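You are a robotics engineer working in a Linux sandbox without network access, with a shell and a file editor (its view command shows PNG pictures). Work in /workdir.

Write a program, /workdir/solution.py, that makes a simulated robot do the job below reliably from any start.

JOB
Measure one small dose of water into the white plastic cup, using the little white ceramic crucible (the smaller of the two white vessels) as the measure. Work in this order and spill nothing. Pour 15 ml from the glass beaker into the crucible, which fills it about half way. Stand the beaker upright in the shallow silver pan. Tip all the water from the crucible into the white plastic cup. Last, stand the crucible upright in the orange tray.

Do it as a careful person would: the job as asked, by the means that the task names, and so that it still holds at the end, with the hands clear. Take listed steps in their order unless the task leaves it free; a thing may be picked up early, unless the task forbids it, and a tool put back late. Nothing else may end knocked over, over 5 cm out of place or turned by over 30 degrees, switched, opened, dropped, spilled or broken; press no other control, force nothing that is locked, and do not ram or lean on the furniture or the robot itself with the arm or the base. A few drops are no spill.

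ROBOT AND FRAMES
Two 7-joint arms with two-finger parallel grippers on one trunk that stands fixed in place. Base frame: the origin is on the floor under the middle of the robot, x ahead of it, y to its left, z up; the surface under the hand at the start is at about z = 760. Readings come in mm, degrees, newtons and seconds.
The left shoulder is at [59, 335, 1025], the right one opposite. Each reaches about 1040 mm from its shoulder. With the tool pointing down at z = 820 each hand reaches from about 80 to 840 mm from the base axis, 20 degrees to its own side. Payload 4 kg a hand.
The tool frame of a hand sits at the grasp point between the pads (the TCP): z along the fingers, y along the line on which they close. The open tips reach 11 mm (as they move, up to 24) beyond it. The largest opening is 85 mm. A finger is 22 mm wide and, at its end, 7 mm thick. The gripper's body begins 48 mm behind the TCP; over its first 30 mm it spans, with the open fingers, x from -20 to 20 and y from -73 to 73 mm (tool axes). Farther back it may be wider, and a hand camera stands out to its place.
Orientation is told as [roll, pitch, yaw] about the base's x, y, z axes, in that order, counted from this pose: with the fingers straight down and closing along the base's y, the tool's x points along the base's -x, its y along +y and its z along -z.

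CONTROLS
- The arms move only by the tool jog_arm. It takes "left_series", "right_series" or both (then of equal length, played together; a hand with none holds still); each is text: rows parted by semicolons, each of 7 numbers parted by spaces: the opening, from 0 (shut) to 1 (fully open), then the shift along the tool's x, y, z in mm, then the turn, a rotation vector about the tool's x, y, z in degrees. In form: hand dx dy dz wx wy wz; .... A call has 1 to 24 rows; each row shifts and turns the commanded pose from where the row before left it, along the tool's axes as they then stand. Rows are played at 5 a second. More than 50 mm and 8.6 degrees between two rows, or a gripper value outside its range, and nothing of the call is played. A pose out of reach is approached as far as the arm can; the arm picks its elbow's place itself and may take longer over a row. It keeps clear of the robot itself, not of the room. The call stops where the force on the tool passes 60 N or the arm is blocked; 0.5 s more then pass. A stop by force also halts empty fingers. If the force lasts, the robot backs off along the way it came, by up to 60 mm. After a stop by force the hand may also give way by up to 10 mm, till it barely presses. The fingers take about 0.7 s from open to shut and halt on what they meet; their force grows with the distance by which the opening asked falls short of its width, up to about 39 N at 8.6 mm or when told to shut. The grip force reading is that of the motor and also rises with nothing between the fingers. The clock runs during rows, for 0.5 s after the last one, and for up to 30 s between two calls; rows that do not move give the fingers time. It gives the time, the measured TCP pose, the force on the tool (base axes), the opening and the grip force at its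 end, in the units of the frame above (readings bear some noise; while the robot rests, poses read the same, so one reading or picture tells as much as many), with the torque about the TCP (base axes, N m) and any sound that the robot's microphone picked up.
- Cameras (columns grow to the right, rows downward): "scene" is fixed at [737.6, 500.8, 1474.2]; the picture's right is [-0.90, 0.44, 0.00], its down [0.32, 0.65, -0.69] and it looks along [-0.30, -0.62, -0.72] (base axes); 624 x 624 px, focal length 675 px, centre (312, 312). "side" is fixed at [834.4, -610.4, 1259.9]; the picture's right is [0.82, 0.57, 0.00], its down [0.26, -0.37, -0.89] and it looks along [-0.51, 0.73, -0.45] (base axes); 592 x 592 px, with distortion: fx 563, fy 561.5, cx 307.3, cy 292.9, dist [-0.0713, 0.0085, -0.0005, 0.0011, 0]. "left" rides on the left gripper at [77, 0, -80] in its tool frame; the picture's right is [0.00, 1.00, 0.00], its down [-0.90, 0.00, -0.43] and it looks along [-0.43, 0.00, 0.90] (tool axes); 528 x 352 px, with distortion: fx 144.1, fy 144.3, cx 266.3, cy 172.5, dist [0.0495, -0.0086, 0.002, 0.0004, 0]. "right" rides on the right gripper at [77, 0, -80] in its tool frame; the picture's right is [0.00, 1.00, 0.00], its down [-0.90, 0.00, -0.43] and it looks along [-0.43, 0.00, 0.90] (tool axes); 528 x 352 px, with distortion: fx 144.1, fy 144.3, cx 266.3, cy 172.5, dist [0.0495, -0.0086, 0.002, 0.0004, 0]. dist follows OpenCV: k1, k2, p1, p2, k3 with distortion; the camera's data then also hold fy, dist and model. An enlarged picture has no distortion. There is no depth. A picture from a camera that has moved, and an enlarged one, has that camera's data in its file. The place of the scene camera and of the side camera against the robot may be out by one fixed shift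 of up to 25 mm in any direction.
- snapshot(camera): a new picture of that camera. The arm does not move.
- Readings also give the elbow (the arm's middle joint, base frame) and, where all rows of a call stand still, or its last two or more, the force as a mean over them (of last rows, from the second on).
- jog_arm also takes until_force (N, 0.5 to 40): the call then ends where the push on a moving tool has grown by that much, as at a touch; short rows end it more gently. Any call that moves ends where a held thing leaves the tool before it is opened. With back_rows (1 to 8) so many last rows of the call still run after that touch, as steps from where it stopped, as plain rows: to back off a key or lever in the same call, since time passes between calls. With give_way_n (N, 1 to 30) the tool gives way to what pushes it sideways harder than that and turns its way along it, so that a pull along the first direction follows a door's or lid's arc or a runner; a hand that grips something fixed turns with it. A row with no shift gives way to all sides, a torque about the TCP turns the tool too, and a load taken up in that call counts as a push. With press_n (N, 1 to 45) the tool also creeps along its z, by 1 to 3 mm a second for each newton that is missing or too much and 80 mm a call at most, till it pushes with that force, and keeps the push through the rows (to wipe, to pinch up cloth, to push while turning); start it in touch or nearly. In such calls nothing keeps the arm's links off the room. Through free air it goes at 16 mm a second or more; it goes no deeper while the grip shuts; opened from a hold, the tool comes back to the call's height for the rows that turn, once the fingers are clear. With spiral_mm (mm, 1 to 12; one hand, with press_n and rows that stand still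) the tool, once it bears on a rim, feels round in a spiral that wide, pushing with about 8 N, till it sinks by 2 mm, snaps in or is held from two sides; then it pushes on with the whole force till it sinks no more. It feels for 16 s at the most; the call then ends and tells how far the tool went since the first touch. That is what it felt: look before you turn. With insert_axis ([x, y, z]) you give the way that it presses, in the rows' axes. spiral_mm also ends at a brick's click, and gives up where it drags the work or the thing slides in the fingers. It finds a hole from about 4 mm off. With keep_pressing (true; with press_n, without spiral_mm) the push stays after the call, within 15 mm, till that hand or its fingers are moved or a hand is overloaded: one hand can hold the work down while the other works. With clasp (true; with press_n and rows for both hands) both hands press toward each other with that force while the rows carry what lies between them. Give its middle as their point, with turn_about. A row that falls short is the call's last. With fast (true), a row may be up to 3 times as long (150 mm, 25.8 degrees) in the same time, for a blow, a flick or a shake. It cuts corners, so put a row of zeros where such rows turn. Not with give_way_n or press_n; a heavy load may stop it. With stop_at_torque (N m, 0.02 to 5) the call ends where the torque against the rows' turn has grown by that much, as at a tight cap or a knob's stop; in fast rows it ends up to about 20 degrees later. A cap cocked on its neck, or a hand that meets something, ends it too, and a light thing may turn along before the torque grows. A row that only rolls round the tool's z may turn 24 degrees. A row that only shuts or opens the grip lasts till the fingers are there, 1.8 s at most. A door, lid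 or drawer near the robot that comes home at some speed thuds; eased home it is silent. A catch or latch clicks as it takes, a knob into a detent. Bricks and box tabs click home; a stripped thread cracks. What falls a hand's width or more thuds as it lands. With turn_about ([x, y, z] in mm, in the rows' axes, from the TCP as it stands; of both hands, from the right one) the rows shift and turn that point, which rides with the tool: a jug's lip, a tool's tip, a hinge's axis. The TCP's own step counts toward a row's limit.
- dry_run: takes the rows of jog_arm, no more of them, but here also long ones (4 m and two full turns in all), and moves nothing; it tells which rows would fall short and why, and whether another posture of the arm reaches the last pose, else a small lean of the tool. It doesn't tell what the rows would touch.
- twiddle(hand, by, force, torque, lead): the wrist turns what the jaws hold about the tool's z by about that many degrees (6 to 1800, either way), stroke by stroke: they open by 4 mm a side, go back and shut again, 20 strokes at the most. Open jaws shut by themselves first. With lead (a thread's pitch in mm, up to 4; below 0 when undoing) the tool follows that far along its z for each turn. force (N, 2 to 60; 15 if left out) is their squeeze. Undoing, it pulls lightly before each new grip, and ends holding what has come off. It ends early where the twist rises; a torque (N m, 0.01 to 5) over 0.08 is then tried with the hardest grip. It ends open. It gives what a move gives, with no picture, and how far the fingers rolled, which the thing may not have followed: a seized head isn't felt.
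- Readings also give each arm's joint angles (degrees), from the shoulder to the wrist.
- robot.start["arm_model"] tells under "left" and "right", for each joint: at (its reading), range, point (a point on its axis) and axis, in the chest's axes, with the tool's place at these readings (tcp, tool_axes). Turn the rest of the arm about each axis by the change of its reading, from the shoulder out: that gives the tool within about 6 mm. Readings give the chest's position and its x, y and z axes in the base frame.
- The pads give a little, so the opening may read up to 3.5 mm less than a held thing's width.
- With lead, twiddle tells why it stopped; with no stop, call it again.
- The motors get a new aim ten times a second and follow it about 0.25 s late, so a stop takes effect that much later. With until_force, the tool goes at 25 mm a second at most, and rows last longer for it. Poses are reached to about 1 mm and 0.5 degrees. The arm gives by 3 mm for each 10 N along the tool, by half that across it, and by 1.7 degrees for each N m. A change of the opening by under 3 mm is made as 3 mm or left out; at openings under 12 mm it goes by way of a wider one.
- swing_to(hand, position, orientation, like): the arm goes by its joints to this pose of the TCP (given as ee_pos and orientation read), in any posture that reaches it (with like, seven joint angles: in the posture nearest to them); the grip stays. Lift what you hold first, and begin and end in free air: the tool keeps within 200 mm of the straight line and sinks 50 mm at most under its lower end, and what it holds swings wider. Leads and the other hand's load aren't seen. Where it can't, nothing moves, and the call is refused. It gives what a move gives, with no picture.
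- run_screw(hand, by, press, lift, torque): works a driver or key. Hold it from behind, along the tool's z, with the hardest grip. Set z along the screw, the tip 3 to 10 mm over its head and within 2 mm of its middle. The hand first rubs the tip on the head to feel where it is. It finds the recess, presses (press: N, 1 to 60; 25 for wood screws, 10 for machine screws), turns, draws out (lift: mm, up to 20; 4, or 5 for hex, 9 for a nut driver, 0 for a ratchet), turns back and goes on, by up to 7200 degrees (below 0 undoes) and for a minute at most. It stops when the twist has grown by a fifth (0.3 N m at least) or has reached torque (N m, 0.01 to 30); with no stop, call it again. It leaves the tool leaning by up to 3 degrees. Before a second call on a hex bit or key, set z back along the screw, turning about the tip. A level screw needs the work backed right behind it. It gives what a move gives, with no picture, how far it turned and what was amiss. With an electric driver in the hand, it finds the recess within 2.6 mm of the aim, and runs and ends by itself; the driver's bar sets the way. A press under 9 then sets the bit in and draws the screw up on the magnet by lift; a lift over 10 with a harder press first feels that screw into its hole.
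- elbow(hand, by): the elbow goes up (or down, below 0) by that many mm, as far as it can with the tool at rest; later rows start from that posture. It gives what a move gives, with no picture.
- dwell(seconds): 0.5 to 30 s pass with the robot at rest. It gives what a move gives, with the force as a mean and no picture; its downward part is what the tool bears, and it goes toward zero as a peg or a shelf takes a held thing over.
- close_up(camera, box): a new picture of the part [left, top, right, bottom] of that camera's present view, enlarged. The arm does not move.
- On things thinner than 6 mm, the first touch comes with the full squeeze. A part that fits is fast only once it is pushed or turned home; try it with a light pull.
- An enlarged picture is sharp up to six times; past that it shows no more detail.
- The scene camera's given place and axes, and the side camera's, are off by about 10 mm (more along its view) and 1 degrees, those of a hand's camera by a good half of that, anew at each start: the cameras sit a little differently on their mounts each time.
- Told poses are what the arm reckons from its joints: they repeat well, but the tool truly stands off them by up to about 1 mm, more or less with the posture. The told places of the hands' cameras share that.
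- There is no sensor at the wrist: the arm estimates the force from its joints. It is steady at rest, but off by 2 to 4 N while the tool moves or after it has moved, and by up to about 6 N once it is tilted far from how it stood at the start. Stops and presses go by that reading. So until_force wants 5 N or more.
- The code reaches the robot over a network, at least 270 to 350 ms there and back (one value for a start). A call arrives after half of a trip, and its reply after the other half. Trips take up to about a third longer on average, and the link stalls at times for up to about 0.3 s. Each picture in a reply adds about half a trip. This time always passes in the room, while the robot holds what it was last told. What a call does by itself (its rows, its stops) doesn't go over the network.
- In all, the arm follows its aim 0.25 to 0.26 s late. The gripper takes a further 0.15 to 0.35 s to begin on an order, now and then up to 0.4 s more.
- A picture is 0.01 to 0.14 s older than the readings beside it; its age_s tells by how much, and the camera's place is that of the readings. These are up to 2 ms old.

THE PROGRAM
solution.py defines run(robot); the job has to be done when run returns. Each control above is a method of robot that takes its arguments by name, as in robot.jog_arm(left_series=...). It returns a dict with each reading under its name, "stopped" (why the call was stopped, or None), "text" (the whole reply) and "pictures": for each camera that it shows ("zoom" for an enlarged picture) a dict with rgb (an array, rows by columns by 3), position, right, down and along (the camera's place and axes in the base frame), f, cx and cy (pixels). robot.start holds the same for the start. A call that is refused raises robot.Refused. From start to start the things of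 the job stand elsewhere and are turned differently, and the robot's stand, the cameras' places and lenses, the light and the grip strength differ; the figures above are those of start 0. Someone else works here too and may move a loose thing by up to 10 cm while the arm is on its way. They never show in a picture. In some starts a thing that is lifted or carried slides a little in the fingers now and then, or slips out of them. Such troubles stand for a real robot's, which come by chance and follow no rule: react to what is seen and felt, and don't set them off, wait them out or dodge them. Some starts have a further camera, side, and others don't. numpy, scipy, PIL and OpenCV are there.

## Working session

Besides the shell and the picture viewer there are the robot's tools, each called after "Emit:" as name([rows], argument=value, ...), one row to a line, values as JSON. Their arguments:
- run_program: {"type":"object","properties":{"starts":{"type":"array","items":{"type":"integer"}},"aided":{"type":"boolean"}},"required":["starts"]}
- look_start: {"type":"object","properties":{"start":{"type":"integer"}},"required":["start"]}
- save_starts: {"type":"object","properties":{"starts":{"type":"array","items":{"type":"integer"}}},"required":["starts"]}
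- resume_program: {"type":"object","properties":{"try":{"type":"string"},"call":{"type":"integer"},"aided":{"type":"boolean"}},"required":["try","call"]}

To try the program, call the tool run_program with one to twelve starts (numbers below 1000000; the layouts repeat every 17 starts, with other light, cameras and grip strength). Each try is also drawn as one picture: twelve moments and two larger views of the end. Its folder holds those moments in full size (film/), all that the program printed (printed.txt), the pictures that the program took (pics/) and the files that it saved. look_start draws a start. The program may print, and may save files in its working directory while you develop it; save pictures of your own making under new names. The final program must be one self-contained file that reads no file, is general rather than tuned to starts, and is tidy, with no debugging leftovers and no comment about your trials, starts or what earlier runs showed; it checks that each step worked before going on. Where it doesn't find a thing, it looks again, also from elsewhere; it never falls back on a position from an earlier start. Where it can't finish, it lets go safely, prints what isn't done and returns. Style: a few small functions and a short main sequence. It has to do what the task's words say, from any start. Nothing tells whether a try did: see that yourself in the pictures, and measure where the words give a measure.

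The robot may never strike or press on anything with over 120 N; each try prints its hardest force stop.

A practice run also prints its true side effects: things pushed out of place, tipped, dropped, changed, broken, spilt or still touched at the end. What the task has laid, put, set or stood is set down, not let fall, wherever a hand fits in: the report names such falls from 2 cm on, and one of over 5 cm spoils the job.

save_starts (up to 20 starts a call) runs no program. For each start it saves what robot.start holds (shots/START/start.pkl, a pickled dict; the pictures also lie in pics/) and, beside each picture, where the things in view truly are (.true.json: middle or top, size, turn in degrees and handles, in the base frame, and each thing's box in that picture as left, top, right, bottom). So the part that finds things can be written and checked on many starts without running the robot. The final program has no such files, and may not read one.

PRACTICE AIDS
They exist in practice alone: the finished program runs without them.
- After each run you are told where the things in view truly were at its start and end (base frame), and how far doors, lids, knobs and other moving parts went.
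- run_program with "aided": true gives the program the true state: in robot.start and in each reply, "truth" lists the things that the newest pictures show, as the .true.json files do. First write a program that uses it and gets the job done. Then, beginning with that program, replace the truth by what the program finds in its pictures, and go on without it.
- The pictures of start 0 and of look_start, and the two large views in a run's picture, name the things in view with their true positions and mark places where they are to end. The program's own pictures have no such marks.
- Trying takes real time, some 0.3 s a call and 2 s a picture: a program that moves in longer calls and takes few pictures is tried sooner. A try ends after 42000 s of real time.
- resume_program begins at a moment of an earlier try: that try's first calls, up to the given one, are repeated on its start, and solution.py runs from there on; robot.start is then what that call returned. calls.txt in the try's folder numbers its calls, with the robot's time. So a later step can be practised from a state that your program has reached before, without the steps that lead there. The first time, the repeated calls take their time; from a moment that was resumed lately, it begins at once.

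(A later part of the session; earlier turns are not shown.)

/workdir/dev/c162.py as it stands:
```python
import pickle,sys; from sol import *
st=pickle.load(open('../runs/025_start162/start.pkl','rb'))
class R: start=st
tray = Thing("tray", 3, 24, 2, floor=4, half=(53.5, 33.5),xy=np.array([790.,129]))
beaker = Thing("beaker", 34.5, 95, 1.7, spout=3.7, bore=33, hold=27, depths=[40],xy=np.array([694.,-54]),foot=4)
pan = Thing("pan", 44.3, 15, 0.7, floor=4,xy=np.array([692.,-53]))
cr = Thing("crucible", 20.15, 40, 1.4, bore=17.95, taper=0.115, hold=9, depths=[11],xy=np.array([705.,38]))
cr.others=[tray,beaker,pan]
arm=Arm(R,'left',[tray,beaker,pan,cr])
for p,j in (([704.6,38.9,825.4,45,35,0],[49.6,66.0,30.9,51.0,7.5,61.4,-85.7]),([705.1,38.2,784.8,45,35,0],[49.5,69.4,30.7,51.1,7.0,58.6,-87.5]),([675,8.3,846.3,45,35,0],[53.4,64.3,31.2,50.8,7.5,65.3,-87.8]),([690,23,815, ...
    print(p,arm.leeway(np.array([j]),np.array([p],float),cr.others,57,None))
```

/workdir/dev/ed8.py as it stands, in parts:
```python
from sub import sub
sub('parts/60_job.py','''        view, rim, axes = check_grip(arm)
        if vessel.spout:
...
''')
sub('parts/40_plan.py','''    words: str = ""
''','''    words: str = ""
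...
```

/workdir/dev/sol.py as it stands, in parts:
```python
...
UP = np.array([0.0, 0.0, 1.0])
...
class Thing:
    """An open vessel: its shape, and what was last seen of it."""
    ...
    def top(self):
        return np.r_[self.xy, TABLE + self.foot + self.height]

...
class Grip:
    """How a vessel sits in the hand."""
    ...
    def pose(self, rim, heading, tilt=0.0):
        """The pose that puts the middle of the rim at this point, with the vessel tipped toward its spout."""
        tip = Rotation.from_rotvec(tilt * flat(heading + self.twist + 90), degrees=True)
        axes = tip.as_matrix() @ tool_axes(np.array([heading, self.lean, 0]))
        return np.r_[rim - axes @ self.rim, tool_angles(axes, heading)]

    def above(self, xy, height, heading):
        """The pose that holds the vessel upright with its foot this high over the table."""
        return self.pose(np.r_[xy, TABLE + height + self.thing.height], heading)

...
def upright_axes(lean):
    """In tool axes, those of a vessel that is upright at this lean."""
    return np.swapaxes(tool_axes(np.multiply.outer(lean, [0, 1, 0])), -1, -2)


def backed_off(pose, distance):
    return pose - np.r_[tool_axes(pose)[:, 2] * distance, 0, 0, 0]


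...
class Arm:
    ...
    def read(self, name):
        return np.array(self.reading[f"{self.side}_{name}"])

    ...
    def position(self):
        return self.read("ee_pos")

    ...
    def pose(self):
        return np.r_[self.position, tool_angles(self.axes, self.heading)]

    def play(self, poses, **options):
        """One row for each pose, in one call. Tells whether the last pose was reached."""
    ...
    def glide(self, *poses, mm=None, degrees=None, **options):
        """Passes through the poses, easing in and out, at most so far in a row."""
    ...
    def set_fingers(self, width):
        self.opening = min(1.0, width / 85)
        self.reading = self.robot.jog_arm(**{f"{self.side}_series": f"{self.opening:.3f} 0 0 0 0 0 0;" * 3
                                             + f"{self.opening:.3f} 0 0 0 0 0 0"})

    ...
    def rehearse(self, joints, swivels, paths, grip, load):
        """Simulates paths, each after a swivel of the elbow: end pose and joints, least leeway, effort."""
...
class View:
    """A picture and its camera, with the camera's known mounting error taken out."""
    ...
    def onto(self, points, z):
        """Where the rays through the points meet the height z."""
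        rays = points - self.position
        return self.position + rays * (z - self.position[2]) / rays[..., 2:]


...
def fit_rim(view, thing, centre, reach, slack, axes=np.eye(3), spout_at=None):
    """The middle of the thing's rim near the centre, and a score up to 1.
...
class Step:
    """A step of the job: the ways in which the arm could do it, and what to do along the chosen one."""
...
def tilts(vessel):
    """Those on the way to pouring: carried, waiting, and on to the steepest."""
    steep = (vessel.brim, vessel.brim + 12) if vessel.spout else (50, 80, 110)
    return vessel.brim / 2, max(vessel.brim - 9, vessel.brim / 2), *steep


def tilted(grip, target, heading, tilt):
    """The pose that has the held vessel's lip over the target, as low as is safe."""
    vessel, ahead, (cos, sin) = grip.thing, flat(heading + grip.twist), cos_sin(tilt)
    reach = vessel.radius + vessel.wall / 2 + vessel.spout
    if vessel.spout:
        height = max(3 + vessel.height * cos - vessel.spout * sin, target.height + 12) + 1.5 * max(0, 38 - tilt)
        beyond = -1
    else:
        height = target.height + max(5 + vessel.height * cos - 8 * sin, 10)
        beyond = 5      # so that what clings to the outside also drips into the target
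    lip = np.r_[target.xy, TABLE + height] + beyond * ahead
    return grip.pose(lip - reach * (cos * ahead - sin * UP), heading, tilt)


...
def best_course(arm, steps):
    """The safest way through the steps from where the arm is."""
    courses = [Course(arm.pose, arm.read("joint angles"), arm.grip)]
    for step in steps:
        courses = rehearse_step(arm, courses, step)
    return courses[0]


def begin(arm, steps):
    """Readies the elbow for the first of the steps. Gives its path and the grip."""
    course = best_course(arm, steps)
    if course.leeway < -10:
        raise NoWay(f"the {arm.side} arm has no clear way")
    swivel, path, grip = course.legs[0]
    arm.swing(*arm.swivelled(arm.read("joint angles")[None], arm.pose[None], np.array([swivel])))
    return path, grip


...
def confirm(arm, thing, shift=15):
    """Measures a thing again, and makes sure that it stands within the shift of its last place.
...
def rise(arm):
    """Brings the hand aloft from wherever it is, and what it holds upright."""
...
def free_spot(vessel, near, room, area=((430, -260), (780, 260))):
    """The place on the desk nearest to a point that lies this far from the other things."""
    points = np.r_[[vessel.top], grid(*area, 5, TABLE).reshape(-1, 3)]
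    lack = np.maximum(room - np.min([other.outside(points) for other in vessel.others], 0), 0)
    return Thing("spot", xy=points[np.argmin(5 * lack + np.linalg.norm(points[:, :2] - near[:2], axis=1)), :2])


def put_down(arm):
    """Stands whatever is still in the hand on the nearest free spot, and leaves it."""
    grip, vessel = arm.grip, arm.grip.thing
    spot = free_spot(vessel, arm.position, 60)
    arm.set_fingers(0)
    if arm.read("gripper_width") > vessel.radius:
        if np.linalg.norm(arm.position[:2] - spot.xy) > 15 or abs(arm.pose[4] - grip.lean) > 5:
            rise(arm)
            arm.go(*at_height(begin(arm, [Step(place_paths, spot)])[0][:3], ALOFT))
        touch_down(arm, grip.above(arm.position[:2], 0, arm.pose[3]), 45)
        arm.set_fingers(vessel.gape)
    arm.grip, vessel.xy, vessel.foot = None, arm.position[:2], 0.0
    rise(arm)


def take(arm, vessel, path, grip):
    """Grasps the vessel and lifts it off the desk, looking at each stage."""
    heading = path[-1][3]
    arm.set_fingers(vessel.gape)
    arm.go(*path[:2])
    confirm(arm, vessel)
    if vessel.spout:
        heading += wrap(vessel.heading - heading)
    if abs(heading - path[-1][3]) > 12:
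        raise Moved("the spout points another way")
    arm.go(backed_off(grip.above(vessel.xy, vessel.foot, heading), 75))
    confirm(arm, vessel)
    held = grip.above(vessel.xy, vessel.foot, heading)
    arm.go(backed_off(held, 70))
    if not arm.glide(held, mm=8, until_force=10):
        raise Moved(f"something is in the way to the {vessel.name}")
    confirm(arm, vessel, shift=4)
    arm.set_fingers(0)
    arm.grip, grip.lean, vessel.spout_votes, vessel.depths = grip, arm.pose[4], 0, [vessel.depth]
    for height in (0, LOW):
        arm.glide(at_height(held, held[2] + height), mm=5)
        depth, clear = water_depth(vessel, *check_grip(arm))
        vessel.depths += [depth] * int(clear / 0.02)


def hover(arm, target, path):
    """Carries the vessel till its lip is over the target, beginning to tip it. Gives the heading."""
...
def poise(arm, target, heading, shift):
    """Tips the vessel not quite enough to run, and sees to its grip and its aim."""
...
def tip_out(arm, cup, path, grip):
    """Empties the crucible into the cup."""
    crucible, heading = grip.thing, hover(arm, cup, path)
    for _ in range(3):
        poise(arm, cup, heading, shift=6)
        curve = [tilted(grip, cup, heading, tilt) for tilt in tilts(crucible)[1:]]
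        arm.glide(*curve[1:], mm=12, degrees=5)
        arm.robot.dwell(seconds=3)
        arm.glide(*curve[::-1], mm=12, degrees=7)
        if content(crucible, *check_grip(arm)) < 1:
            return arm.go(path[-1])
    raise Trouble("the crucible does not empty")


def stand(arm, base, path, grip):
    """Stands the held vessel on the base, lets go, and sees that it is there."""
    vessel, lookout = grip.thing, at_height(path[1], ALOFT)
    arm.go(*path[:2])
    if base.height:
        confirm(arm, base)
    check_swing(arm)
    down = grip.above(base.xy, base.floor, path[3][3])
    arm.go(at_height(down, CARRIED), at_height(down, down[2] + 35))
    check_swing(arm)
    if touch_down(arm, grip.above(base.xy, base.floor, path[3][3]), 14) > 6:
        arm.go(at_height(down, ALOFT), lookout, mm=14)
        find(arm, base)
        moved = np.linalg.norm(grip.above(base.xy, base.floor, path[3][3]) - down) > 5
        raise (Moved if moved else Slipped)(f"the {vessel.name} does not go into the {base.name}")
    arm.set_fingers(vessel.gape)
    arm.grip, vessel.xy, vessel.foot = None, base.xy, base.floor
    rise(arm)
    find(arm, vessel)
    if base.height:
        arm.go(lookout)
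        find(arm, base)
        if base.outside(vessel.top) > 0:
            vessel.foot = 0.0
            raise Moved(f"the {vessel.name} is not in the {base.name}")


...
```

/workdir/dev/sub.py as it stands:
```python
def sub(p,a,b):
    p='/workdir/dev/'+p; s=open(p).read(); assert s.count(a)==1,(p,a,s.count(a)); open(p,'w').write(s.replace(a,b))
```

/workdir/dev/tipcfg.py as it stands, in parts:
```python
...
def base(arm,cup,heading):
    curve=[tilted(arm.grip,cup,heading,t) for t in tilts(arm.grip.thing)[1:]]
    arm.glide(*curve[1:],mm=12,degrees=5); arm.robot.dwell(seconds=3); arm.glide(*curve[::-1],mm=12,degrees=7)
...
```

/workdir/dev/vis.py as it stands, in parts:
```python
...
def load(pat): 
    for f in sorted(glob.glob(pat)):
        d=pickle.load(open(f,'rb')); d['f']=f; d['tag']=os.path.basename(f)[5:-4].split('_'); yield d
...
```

View /tmp/a.png

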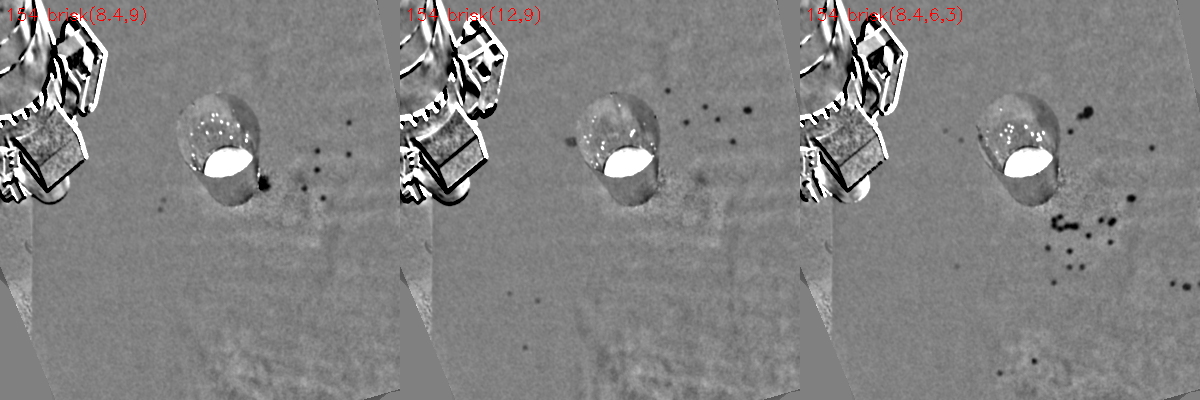

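```bash
cd /workdir/dev; python3 - <<'E'
import pickle,cv2,numpy as np,glob
ims=[]
for n in (13,37,124,137):
    f=glob.glob('/workdir/runs/025_start162/p%03d*'%n)[0]; ims.append(cv2.resize(pickle.load(open(f,'rb'))['pic']['rgb'],(400,330)))
cv2.imwrite('/tmp/b.png',np.hstack(ims)[...,::-1])
E
cd ..; grep -h "stand sight . pan\|stand sight . tray\|touch " runs/025*/ev.txt | cut -c1-150
```

```text
103 196 stand sight r pan OK sc 0.63 [ 572.9 -170.3] err [-0.1  0.7] dz -0.2 
110 208 stand/touch_down touch 0.5 stopped in row 15 (right hand): the force on the tool changed by as much as was asked; the commanded pose now lies 
163 335 stand sight l tray OK sc 0.91 [736.6  -8.2] err [-0.4  0.8] dz 0.0 
170 348 stand/touch_down touch 0.5 stopped in row 16 (left hand): the force on the tool changed by as much as was asked; the commanded pose now lies o
116 220 stand sight l pan OK sc 0.55 [ 441.9 -205.8] err [-0.1  2.2] dz -1.2 
123 233 stand/touch_down touch -1.0 stopped in row 18 (left hand): the force on the tool changed by as much as was asked; the commanded pose now lies 
176 359 stand sight l tray OK sc 0.91 [687.7  36.5] err [-2.3  0.5] dz 0.0 
183 372 stand/touch_down touch 1.0 stopped in row 16 (left hand): the force on the tool changed by as much as was asked; the commanded pose now lies o
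116 222 stand sight r pan OK sc 0.47 [ 577.2 -135.6] err [ 0.2 -0.6] dz -1.1 
123 233 stand/touch_down touch 1.3 stopped in row 15 (right hand): the force on the tool changed by as much as was asked; the commanded pose now lies 
175 357 stand sight l tray OK sc 0.93 [701.7 166.5] err [1.7 0.5] dz 0.0 
182 369 stand/touch_down touch 1.0 stopped in row 15 (left hand): the force on the tool changed by as much as was asked; the commanded pose now lies o
102 205 stand/touch_down touch 1.3 stopped in row 14 (left hand): the force on the tool changed by as much as was asked; the commanded pose now lies o
165 332 stand sight r pan OK sc 0.60 [ 705.3 -126.2] err [0.3 0.8] dz -0.8 
172 345 stand/touch_down touch -0.6 stopped in row 17 (right hand): the force on the tool changed by as much as was asked; the commanded pose now lies
226 467 stand sight l tray OK sc 0.89 [533.7 239.6] err [0.7 0.6] dz 0.0 
233 480 stand/touch_down touch 3.7 stopped in row 14 (left hand): the force on the tool changed by as much as was asked; the commanded pose now lies o
109 219 stand sight l pan OK sc 0.52 [ 773.5 -107.5] err [ 2.5 -0.5] dz 1.3 
116 232 stand/touch_down touch 2.0 stopped in row 16 (left hand): the force on the tool changed by as much as was asked; the commanded pose now lies o
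170 369 stand sight l tray OK sc 0.80 [699.2 167.7] err [2.2 0.7] dz 0.0 
177 382 stand/touch_down touch 7.6 stopped in row 12 (left hand): the force on the tool changed by as much as was asked; the commanded pose now lies o
184 398 put_down/touch_down touch 7.7 stopped in row 13 (left hand): the force on the tool changed by as much as was asked; the commanded pose now lie
218 453 stand sight l tray OK sc 0.82 [699.1 167.7] err [2.1 0.7] dz 0.0 
225 466 stand/touch_down touch 3.5 stopped in row 15 (left hand): the force on the tool changed by as much as was asked; the commanded pose now lies o
114 225 stand sight l pan OK sc 0.55 [ 597.  -209.1] err [-0.   1.9] dz -3.8 
121 238 stand/touch_down touch -3.7 None
172 352 stand sight l tray OK sc 0.92 [390.3 116.8] err [ 1.3 -0.2] dz 0.0 
179 365 stand/touch_down touch 1.8 stopped in row 14 (left hand): the force on the tool changed by as much as was asked; the commanded pose now lies o
120 233 stand sight r pan OK sc 0.55 [ 778.2 -132.1] err [ 0.2 -1.1] dz -2.0 
127 246 stand/touch_down touch -1.9 stopped in row 18 (right hand): the force on the tool changed by as much as was asked; the commanded pose now lies
178 374 stand sight l tray OK sc 0.93 [789.4 191.2] err [-0.6  0.2] dz 0.0 
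185 387 stand/touch_down touch -1.1 stopped in row 17 (left hand): the force on the tool changed by as much as was asked; the commanded pose now lies 
103 208 stand sight l pan OK sc 0.54 [ 655.1 -168.6] err [-1.9 -0.6] dz -1.0 
110 221 stand/touch_down touch -0.7 stopped in row 16 (left hand): the force on the tool changed by as much as was asked; the commanded pose now lies 
163 348 stand sight l tray OK sc 0.95 [616.4 -18.9] err [-0.6 -0.9] dz 0.0 
170 362 stand/touch_down touch 0.6 stopped in row 16 (left hand): the force on the tool changed by as much as was asked; the commanded pose now lies o
104 204 stand sight r pan OK sc 0.48 [ 567.4 -213.2] err [-0.6  1.8] dz -2.0 
111 217 stand/touch_down touch -3.1 stopped in row 19 (right hand): the force on the tool changed by as much as was asked; the commanded pose now lies
162 337 stand sight l tray OK sc 0.89 [671.9 126.9] err [-0.1 -1.1] dz 0.0 
169 350 stand/touch_down touch 1.7 stopped in row 16 (left hand): the force on the tool changed by as much as was asked; the commanded pose now lies o
101 196 stand sight r pan OK sc 0.54 [611.7 -64.6] err [0.7 0.4] dz -0.2 
108 209 stand/touch_down touch -0.6 stopped in row 16 (right hand): the force on the tool changed by as much as was asked; the commanded pose now lies
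158 327 stand sight r tray OK sc 0.97 [516.1 296.6] err [1.1 0.6] dz 0.0 
165 340 stand/touch_down touch 1.8 stopped in row 15 (right hand): the force on the tool changed by as much as was asked; the commanded pose now lies 
124 240 stand sight r pan OK sc 0.63 [693.6 -56. ] err [ 1.6 -3. ] dz -6.6 
131 254 stand/touch_down touch -6.2 None
183 401 stand sight l tray OK sc 0.85 [790.1 128.7] err [-1.9  0.7] dz 0.0 
188 411 put_down/touch_down touch 4.4 stopped in row 14 (left hand): the force on the tool changed by as much as was asked; the commanded pose now lie
216 467 stand sight l tray OK sc 0.86 [789.7 128.5] err [-2.3  0.5] dz 0.0 
223 480 stand/touch_down touch 1.0 stopped in row 15 (left hand): the force on the tool changed by as much as was asked; the commanded pose now lies o
107 208 stand sight l pan OK sc 0.52 [ 651.5 -200.2] err [-0.5 -0.2] dz -0.7 
114 222 stand/touch_down touch -0.6 stopped in row 20 (left hand): the force on the tool changed by as much as was asked; the commanded pose now lies 
164 353 stand sight l tray OK sc 0.90 [691.9 130.2] err [-0.1  0.2] dz 0.0 
171 366 stand/touch_down touch 1.0 stopped in row 15 (left hand): the force on the tool changed by as much as was asked; the commanded pose now lies o
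```

View /tmp/b.png

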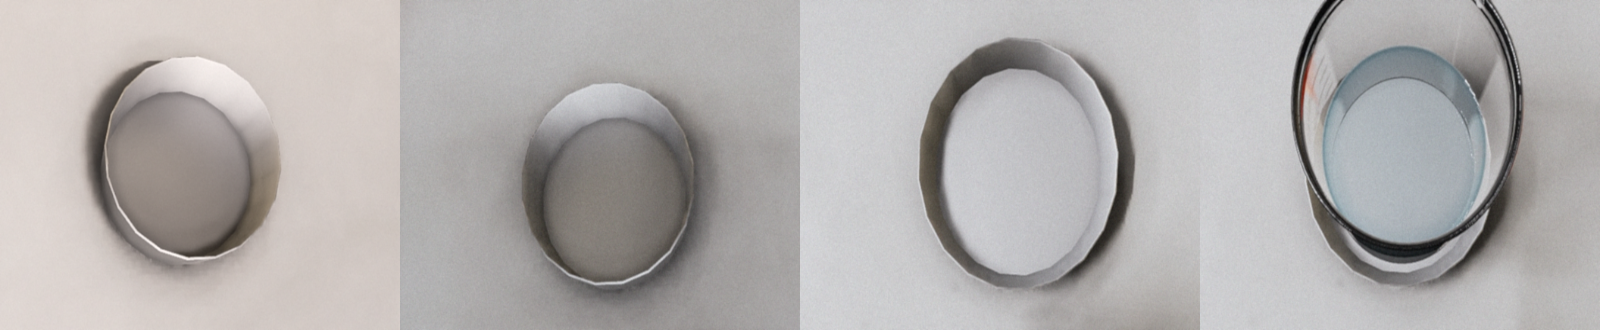

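```bash
cd /workdir; python3 - <<'E'
import glob,re,numpy as np
for f in sorted(glob.glob('runs/02[0-5]*/ev.txt')):
    if '024_' in f: continue
    L=open(f).read().split('\n'); out=[]
    for i,l in enumerate(L):
        if ' take grip' in l and ' take sight' in L[i-1]:
            dz=re.search(r'dz (\S+)',L[i-1]); s=re.search(r'slide \[(.*?)\]',l)[1].split(); e=re.search(r'err \[(.*?)\]',l)
            later=[]
            for m in L[i+1:]:
                if ' take sight' in m: break
                q=re.search(r' grip .*err \[(.*?)\]',m)
                if q: later.append(np.array(q[1].split(),float))
            out.append('%s dz %s slide %s,%s err %s later %s'%(l.split()[4][:4],dz and dz[1],s[0],s[2],e and e[1],np.round(np.median(later,0),1) if later else ''))
    print(f[5:18],' | '.join(out))
E
```

```text
020_start10/e beak dz 0.5 slide -1.3,-0.6 err -0.1  0.5 -0.2 later [-0.2  0.7  0.4]
020_start103/ beak dz 0.7 slide 2.9,2.2 err  3.  -0.8  2.6 later [ 3.6 -0.4  1.8] | cruc dz 2.1 slide -0.1,1.4 err -0.9  0.8  1.8 later [-0.6  0.6  1.6]
020_start116/ beak dz 4.7 slide 2.1,4.2 err  2.6 -0.1  4.1 later [2.8 0.5 4.5] | cruc dz 0.9 slide 0.7,1.2 err -1.2 -0.9  0.4 later [-0.6  0.4  1.4]
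020_start117/ beak dz 2.2 slide 1.3,1.7 err  2.5 -0.2  1.4 later [1.6 0.4 1.8] | cruc dz 1.2 slide -0.6,1.8 err -1.5 -1.9  0.9 later [-1.3 -1.8  1.2]
020_start120/ beak dz -1.7 slide -1.4,-2.2 err -0.6  0.2 -1.2 later [-0.5 -0.2 -1.5] | cruc dz 1.2 slide -0.3,0.4 err  0.1 -0.7  0.5 later [-0.1 -0.4  0.8]
020_start121/ cruc dz 1.0 slide -0.3,1.6 err 0.8 0.1 0.6 later [-1.   0.2  0.1] | beak dz 0.2 slide -0.6,0.1 err  0.  -0.1 -0.3 later [-0.2  0.2  0.2] | cruc dz -1.7 slide 0.4,-1.7 err  0.3 -0.3 -2.5 later [-0.1  0.1 -1.8]
020_start122/ beak dz -0.0 slide -0.7,-0.3 err -1.  -0.6 -0.  later [1. 2. 0.] | cruc dz 0.9 slide 0.,0.5 err -0.3 -0.6  1.  later [-0.6 -0.2  1. ]
020_start123/ beak dz 0.1 slide -0.8,0. err -0.4  0.4  0.1 later [-0.2 -0.4 -0.8] | cruc dz 0.8 slide 1.1,1. err  0.3 -0.7  1.2 later [ 0.4 -0.5  0.8]
020_start124/ beak dz -1.2 slide -0.4,-1.5 err -1.1  0.3 -1.1 later [-1.   0.4 -1.5] | cruc dz 1.9 slide 0.5,1.9 err -0.4  1.   1.4 later [-0.2  0.2  1.6]
020_start125/ beak dz -0.9 slide -0.5,-0.3 err -0.9 -0.8 -1.3 later [-1.8 -0.2 -1.5] | cruc dz 0.4 slide 0.,0.8 err -0.6 -1.   0.4 later [-0.6 -0.4 -0.3]
020_start21/e beak dz -1.3 slide 0.8,-1.4 err  0.8  0.5 -1.8 later [ 0.6  1.  -1.6]
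020_start6/ev beak dz -0.2 slide -0.8,-1.6 err -1.3 -1.4 -0.4 later [-0.9 -0.2 -0.8] | cruc dz 0.6 slide -0.8,0.3 err -1.  -0.5  0.7 later [-0.9 -0.8  0.4]
021_start10/e beak dz 0.0 slide -0.6,-0.7 err  0.6  0.6 -0.8 later [-2.2  0.8 -1. ] | cruc dz 1.0 slide -0.4,0.6 err -0.7  0.7  0.9 later [-0.3  1.   1.1]
021_start103/ beak dz 1.2 slide 1.5,2.5 err  2.6 -0.7  1.8 later [2.3 0.2 1.2]
021_start126/ beak dz -1.4 slide -1.3,-1.6 err -1.4  0.  -1.8 later [-1.1  0.1 -1.9] | cruc dz 1.9 slide -0.6,2.2 err  0.4 -0.6  2.5 later [ 0.7 -0.3  1.9]
021_start127/ beak dz -0.2 slide -0.6,-1.3 err -1.   1.3 -1.2 later [-1.   0.4 -1. ] | cruc dz 0.7 slide 1.1,0.8 err -1.2  0.1  0.7 later [-0.1  0.1  0.8]
021_start128/ beak dz -1.3 slide -1.3,-1.9 err -0.3  0.1 -2.  later [-1.4 -0.1 -1.7] | cruc dz 0.6 slide 0.1,0.2 err -0.5 -0.3  0.6 later [-0.2 -0.4  0.3]
021_start129/ beak dz 1.0 slide -0.8,1. err -1.   0.6  0.2 later [-0.5 -0.2  0.5] | cruc dz 1.8 slide -0.6,1.7 err -0.6 -0.1  2.  later [-0.9 -0.3  1.9]
021_start130/ beak dz 0.3 slide -1.,0.1 err -2.1  1.4 -0.4 later [-2.4  0.4  0.6]
021_start131/ beak dz -0.5 slide -1.1,-1. err -0.9 -0.2 -1.3 later [-0.5  0.1 -0.9] | cruc dz 0.4 slide 0.3,0.8 err -0.7  0.5  0.4 later [-0.6  0.2  0.3]
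021_start132/ beak dz 0.6 slide -0.5,0.7 err  0.4 -0.5 -0.3 later [ 0.4  0.2 -0. ] | cruc dz 1.1 slide 0.6,1.8 err 0.4 0.8 1.5 later [0.  0.4 1.1] | cruc dz 1.5 slide 0.5,1.1 err -0.   0.   1.4 later [-1.8 -0.2 -2.8] | cruc dz 1.3 slide 0.5,4.6 err 0.5 0.4 4.4 later [-0.2 -0.5  1.6]
021_start133/ beak dz -0.4 slide -0.5,-0.6 err -0.6  0.9 -1.2 later [-0.7  0.3 -0.8] | cruc dz 0.2 slide 0.,-0.3 err  0.7  0.  -0.  later [ 0.  -2.1  0.4]
021_start134/ beak dz -1.4 slide 0.1,-1.8 err -0.8 -1.1 -2.2 later [-0.4 -0.7 -1.8] | cruc dz 0.5 slide 0.1,0. err 0.4 0.7 0.3 later [-0.2  0.9  0. ]
021_start21/e beak dz -1.5 slide -0.2,-1.4 err -1.2  0.3 -2.2 later [-0.8  0.2 -2. ] | beak dz -1.0 slide -0.5,-1.4 err  0.1 -0.7 -1.8 later [-0.2 -0.5 -1.2] | beak dz -1.1 slide -0.7,-1.5 err -0.4  0.2 -1.9 later [-1.2 -0.2 -1.7] | cruc dz 0.1 slide 0.1,0.2 err  0.1 -1.1  0.5 later [-0.1 -0.7  0.3]
023_start102/ beak dz -0.6 slide -0.9,-0.7 err -0.9  0.2 -1.2 later [-0.8  0.3 -0.6]
023_start107/ beak dz -0.4 slide 0.1,-0.4 err  0.   1.  -0.7 later [ 0.   0.5 -0.8]
023_start110/ beak dz -1.3 slide -1.,-2.2 err -0.6  0.3 -2.1 later [-2.7 -0.2 -1.8]
023_start114/ beak dz -0.4 slide -0.2,-1.1 err  0.3 -0.2 -1.2 later [-1.6  0.2 -0.9] | beak dz -0.2 slide -0.6,-0.2 err  1.1  0.8 -0.9 later [-2.5  1.  -1.6] | beak dz 0.1 slide -0.2,-0.1 err  1.   0.8 -0.8 later [-1.2  1.  -0.8]
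023_start116/ beak dz 4.3 slide -0.2,4.5 err 0.5 0.9 3.7 later [0.8 0.2 4.2]
023_start120/ beak dz 0.1 slide 0.7,0. err  0.8 -0.4 -0.7 later [-3.6  0.  -1.7]
023_start122/ beak dz 0.4 slide -0.6,0.3 err -1.6  1.2 -0.3 later [-2.2  2.3 -0.4]
023_start124/ beak dz -1.1 slide -1.1,-1.6 err -0.9 -0.1 -2.1 later [-0.2  0.1 -1.4]
023_start126/ beak dz -1.5 slide -1.5,-1.9 err -0.8 -0.1 -2.3 later [-1.   0.  -1.8]
023_start129/ beak dz 1.1 slide -0.7,1. err -0.6 -0.4  0.5 later [-2.9 -0.3 -0.3] | beak dz 1.1 slide -0.3,0.3 err  1.1 -2.1  0.3 later [ 0.1 -1.9  0.6]
023_start131/ beak dz -0.5 slide -0.2,-0.9 err -0.4  0.2 -1.2 later [-4.1  0.4 -2.3] | beak dz -0.3 slide -0.7,-0.5 err -1.2 -0.8 -1.1 later [-2.4 -0.6 -1.7]
023_start27/e beak dz -1.5 slide -0.3,-1.8 err  0.1 -0.1 -2.1 later [-0.3  0.  -1.7]
025_start152/ beak dz 1.2 slide -0.6,0.3 err -0.2  0.4  0.2 later [ 0.2 -0.1  0.5] | cruc dz -0.3 slide -0.4,-0.1 err -0.7  0.6 -0.1 later [-0.6  0.2 -0.5]
025_start153/ beak dz -1.0 slide 0.4,-1.1 err -1.  -1.3 -1.9 later [-1.  -1.4 -1. ] | cruc dz 0.5 slide -0.5,0.3 err -2.  -1.2  0.6 later [-1.2 -0.9 -0.4]
025_start154/ beak dz -0.3 slide 2.,0.4 err 1.6 0.7 0.4 later [1.9 0.  0.8] | cruc dz 0.5 slide 0.8,0.4 err 0.4 1.  0.  later [-0.7  0.5 -0.2]
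025_start155/ cruc dz 1.6 slide -1.6,0.7 err -0.4  1.   1.5 later [-0.2  0.8  1. ] | beak dz -0.2 slide -1.2,-0.2 err -0.9  0.8 -1.  later [ 0.2  0.4 -0.4] | cruc dz 1.3 slide -0.7,1.6 err -0.2  1.1  1.5 later [-0.3  0.4  3. ]
025_start156/ beak dz 1.8 slide -1.3,2. err 1.7 0.4 1.4 later [ 1.7 -0.1  1.6] | cruc dz 3.1 slide -0.9,2.6 err  1.  -0.5  2.7 later [ 1.3 -0.3  2.6] | cruc dz 3.1 slide -0.6,2.4 err  1.2 -0.3  3.4 later [ 0.3 -0.5  2.6]
025_start157/ beak dz -3.5 slide 1.,-3.1 err -0.3  0.6 -4.2 later [-1.   1.4 -4.2] | cruc dz -2.3 slide 1.1,-2.4 err  0.2  1.3 -2.4 later [ 0.2  1.3 -2.4]
025_start158/ beak dz -1.3 slide 0.3,-1. err  0.1 -0.9 -2.  later [ 0.  -0.9 -1.9] | cruc dz -0.6 slide -0.3,-0.7 err -0.3  1.1 -0.6 later [-0.3  0.7 -1.2]
025_start159/ beak dz -0.7 slide 0.4,-1.3 err -1.7 -1.4 -1.5 later [-1.4 -1.2 -1.3] | cruc dz 0.6 slide 0.3,0.3 err -1.  -1.8  0.5 later [-1.1 -1.   0.4]
025_start160/ beak dz -3.5 slide -0.6,-3.5 err -3.5  1.  -4.  later [-3.3  0.8 -3.9] | cruc dz 1.4 slide -0.4,1.7 err  0.1 -0.1  1.6 later [ 0.  -0.2  1. ]
025_start161/ beak dz -0.9 slide -1.5,-0.7 err -0.3 -0.1 -1.3 later [-0.6 -0.2 -1.2] | cruc dz 0.2 slide -0.3,0.6 err -0.5 -0.6  0.3 later [-1.1 -1.6  0.1]
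025_start162/ beak dz -6.0 slide -0.7,-6.7 err -1.4 -0.8 -6.8 later [-2.9 -0.5 -6.7] | cruc dz 0.7 slide 0.4,1.8 err -0.8  2.3  1.1 later [-1.6  2.8  0.4] | cruc dz 0.8 slide -0.6,1.1 err -1.6  2.2  0.5 later [-1.7  1.7  0.2]
025_start164/ beak dz -0.4 slide 0.3,-0.2 err -0.7 -0.8 -1.  later [-0.7 -0.6 -0.4] | cruc dz 1.0 slide -0.1,0.7 err -0.8 -1.   0.9 later [-0.7 -0.7  0.7]
```

```bash
cd /workdir/dev; cat > zcor.py <<'E'
import glob,pickle,numpy as np,sys; from sol import *
NM={'beaker':'lab beaker','crucible':'crucible','cup':'plastic cup','pan':'weighing pan'}
def th(d): return Thing(**{k:v for k,v in d.items() if k in Thing.__dataclass_fields__ and k!='others'})
A=[]
for run in sorted(glob.glob('../runs/025*')+glob.glob('../runs/020_start116')+glob.glob('../runs/020_start103')+glob.glob('../runs/021_start12*')):
    cor=None; rows={}
    for f in sorted(glob.glob(run+'/p[0-9]*.pkl')):
        b=f.split('/')[-1]
        if not any(k in b for k in('_take_','_measu_','_tip_o_','_stand_')): continue
        d=pickle.load(open(f,'rb')); c=d['ctx']
        if 'grip' in c or c.get('name') not in NM: continue
        t=th(c['thing']); 
        if '_take_' in b:
            v=View(d['pic'],c['err']); rim,s=fit_rim(v,t,t.top,15,7); cor=(t.top[2]-rim[2])*UP@v.axes; cz=t.top[2]-rim[2]; continue
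        true=np.array(d['truth'][NM[t.name]]['centre'][:2]); out=[]
        v=View(d['pic'],c['err']); rim,s=fit_rim(v,t,t.top,15,7)
        for k in(0,1):
            w=View(d['pic'],c['err']+k*np.r_[cor,0,0,0]); r=rim+w.position-v.position; out.append(np.linalg.norm(w.onto(r,t.top[2])[:2]-true))
        rows.setdefault(t.name,[]).append([cz,*out])
    print(run[8:],{k:np.round(np.median(v,0),1).tolist() for k,v in rows.items()},flush=True); A+=[np.median(v,0) for v in rows.values()]
A=np.array(A); print(A[:,1:].mean(0),A[:,1:].max(0),A[abs(A[:,0])>2.5,1:].mean(0))
E
time python3 zcor.py
```

```text
020_start103 {'crucible': [-0.7, 2.5, 2.5], 'pan': [-0.7, 1.7, 1.8], 'cup': [-2.1, 1.0, 1.0]}
020_start116 {'crucible': [-4.3, 3.2, 2.7], 'pan': [-4.3, 1.2, 0.7], 'cup': [-0.9, 1.1, 1.0]}
021_start126 {'crucible': [1.4, 0.7, 0.2], 'pan': [1.4, 0.7, 0.2], 'cup': [-1.9, 0.6, 0.6]}
021_start127 {'crucible': [0.2, 0.5, 0.5], 'pan': [0.2, 0.4, 0.4]}
021_start128 {'crucible': [1.3, 0.2, 0.5], 'pan': [1.3, 1.8, 1.6], 'cup': [-0.6, 0.3, 0.4]}
021_start129 {'crucible': [-1.0, 0.5, 0.2], 'pan': [-1.0, 0.4, 0.2], 'cup': [-1.8, 0.3, 0.7]}
025_start152 {'crucible': [-1.2, 0.7, 0.6], 'pan': [-1.2, 0.7, 0.6], 'cup': [0.3, 0.9, 0.8]}
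025_start153 {'crucible': [1.0, 1.2, 1.2], 'pan': [1.0, 2.2, 1.8], 'cup': [-0.5, 2.3, 2.7]}
025_start154 {'crucible': [0.3, 0.4, 0.4], 'pan': [0.3, 0.6, 0.7], 'cup': [-0.5, 1.6, 1.8]}
025_start155 {'crucible': [0.2, 0.8, 0.8], 'pan': [0.2, 0.8, 0.9], 'cup': [-1.3, 0.8, 0.8]}
025_start156 {'crucible': [-1.8, 2.5, 1.7], 'pan': [-1.8, 2.6, 1.5], 'cup': [-3.1, 2.7, 1.0]}
025_start157 {'crucible': [3.5, 1.9, 1.7], 'pan': [3.5, 1.9, 1.4], 'cup': [2.3, 2.7, 1.9]}
025_start158 {'crucible': [1.3, 1.1, 1.3], 'pan': [1.3, 1.1, 0.9], 'cup': [0.6, 1.5, 1.3]}
025_start159 {'crucible': [0.7, 2.1, 2.0], 'pan': [0.7, 1.9, 1.7], 'cup': [-0.6, 1.9, 2.2]}
025_start160 {'crucible': [3.5, 3.3, 2.3], 'pan': [3.5, 1.9, 1.0], 'cup': [-1.4, 0.6, 1.0]}
025_start161 {'crucible': [0.9, 0.8, 1.0], 'pan': [0.9, 0.8, 1.0], 'cup': [-0.2, 1.4, 1.5]}
025_start162 {'crucible': [6.0, 3.1, 2.3], 'pan': [6.0, 3.4, 2.3], 'cup': [-0.7, 2.3, 2.4]}
025_start164 {'crucible': [0.4, 0.9, 0.9], 'pan': [0.4, 0.5, 0.4], 'cup': [-1.0, 0.6, 0.9]}
[1.39780652 1.20699832] [3.38921443 2.68971556] [2.51519508 1.71856813]
real	0m28.807s
user	0m25.545s
sys	0m2.295s
```

```bash
cd /workdir/dev; cp -r parts parts_025; python3 - <<'E'
from sub import sub
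sub('parts/60_job.py','''    """Empties the crucible into the cup."""
    crucible, heading = grip.thing, hover(arm, cup, path)
    for _ in range(3):
        poise(arm, cup, heading, shift=6)
        curve = [tilted(grip, cup, heading, tilt) for tilt in tilts(crucible)[1:]]
        arm.glide(*curve[1:], mm=12, degrees=5)
        arm.robot.dwell(seconds=3)
''','''    """Empties the crucible into the cup in one brisk turn."""
    crucible, heading = grip.thing, hover(arm, cup, path)
    _, waiting, *_, steepest = tilts(crucible)
    series = np.linspace(waiting, steepest, int((steepest - waiting) / 8.4) + 2)
    for _ in range(3):
        poise(arm, cup, heading, shift=6)
        curve = [tilted(grip, cup, heading, tilt) for tilt in series]
        arm.play(curve)
        arm.robot.dwell(seconds=3)
''')
sub('parts/40_plan.py','beyond = 5      #','beyond = 7      #')
sub('parts/60_job.py','''    confirm(arm, vessel, shift=4)
    arm.set_fingers(0)
''','''    view, rim = confirm(arm, vessel, shift=4)
    arm.mount_error[:3] += (vessel.top[2] - rim[2]) * UP @ view.axes        # the rim's true height is known
    arm.set_fingers(0)
''')
sub('parts/60_job.py','''        if np.linalg.norm(arm.position[:2] - spot.xy) > 15 or abs(arm.pose[4] - grip.lean) > 5:
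            rise(arm)
''','''        down = grip.above(arm.position[:2], 0, arm.pose[3])
        if (np.linalg.norm(down[:2] - spot.xy) > 15 or abs(arm.pose[4] - grip.lean) > 5
                or not is_clear(arm, down, backed_off(down, 75))):
            rise(arm)
''')
sub('parts/60_job.py','''path[3][3]), 14) > 6:''','''path[3][3]), 14) > max(6, 0.4 * base.height):''')
sub('parts/40_plan.py','''def begin(arm, steps):''','''def is_clear(arm, *poses):
    """Whether the arm can go through the poses as it stands."""
    return arm.rehearse(arm.read("joint angles")[None], np.zeros(1), np.array([[arm.pose, *poses]]), arm.grip, None)[2] > 0


def begin(arm, steps):''')
E
sh build.sh; awk 'length>120{print FILENAME": "FNR": "length}' sol.py; grep -n "def is_clear" -A4 sol.py
```

```text
sol.py: 695: 123
693:def is_clear(arm, *poses):
694-    """Whether the arm can go through the poses as it stands."""
695-    return arm.rehearse(arm.read("joint angles")[None], np.zeros(1), np.array([[arm.pose, *poses]]), arm.grip, None)[2] > 0
696-
697-
```

```bash
cd /workdir/dev; python3 - <<'E'
from sub import sub
sub('parts/40_plan.py','''    return arm.rehearse(arm.read("joint angles")[None], np.zeros(1), np.array([[arm.pose, *poses]]), arm.grip, None)[2] > 0
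''','''    paths = np.array([[arm.pose, *poses]])
    return arm.rehearse(arm.read("joint angles")[None], np.zeros(1), paths, arm.grip, None)[2][0] > -5
''')
E
sh build.sh; cat >> c162.py <<'E'
arm.reading=dict(st); arm.reading.update({'left_ee_pos':[705.3,38.9,904.1],'left_orientation':[-0.1,35.3,-134.6],'left_joint angles':[49.0,61.4,31.3,45.7,8.0,70.3,-82.1]}); arm.heading=45
arm.grip=g=Grip(cr,35,9*upright_axes(35)[:,2]); cr.lift=119
down=g.above(arm.position[:2],0,arm.pose[3]); print(arm.pose,is_clear(arm,down,backed_off(down,75)))
spot=free_spot(cr,arm.position,60); c=best_course(arm,[Step(place_paths,spot)]); print(spot.xy,c.leeway,np.round(c.legs[0][1]))
beaker.xy=pan.xy=np.array([500.,-200]); print(is_clear(arm,down,backed_off(down,75)))
E
python3 c162.py; cd ..; cp dev/sol.py solution.py; wc solution.py
```

```text
[704.6, 38.9, 825.4, 45, 35, 0] [-9.09328002]
[705.1, 38.2, 784.8, 45, 35, 0] [-19.47974363]
[675, 8.3, 846.3, 45, 35, 0] [-10.38567926]
[690, 23, 815, 45, 35, 0] [-16.11641592]
[ 7.05300000e+02  3.89000000e+01  9.04100000e+02  4.54577858e+01
  3.53000412e+01 -8.16137452e-02] False
[695.  50.] 19.046999830145886 [[705.  39.  -1.  45.  35.   0.]
 [586.  78.  -1. -15.  35.   0.]
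 [695.  50.  -1. -15.  35.   0.]
 [695.  50. 791. -15.  35.   0.]
 [653.  61. 852. -15.  35.   0.]
 [653.  61. 910. -15.  35.   0.]]
True
 1131  6836 53887 solution.py
```

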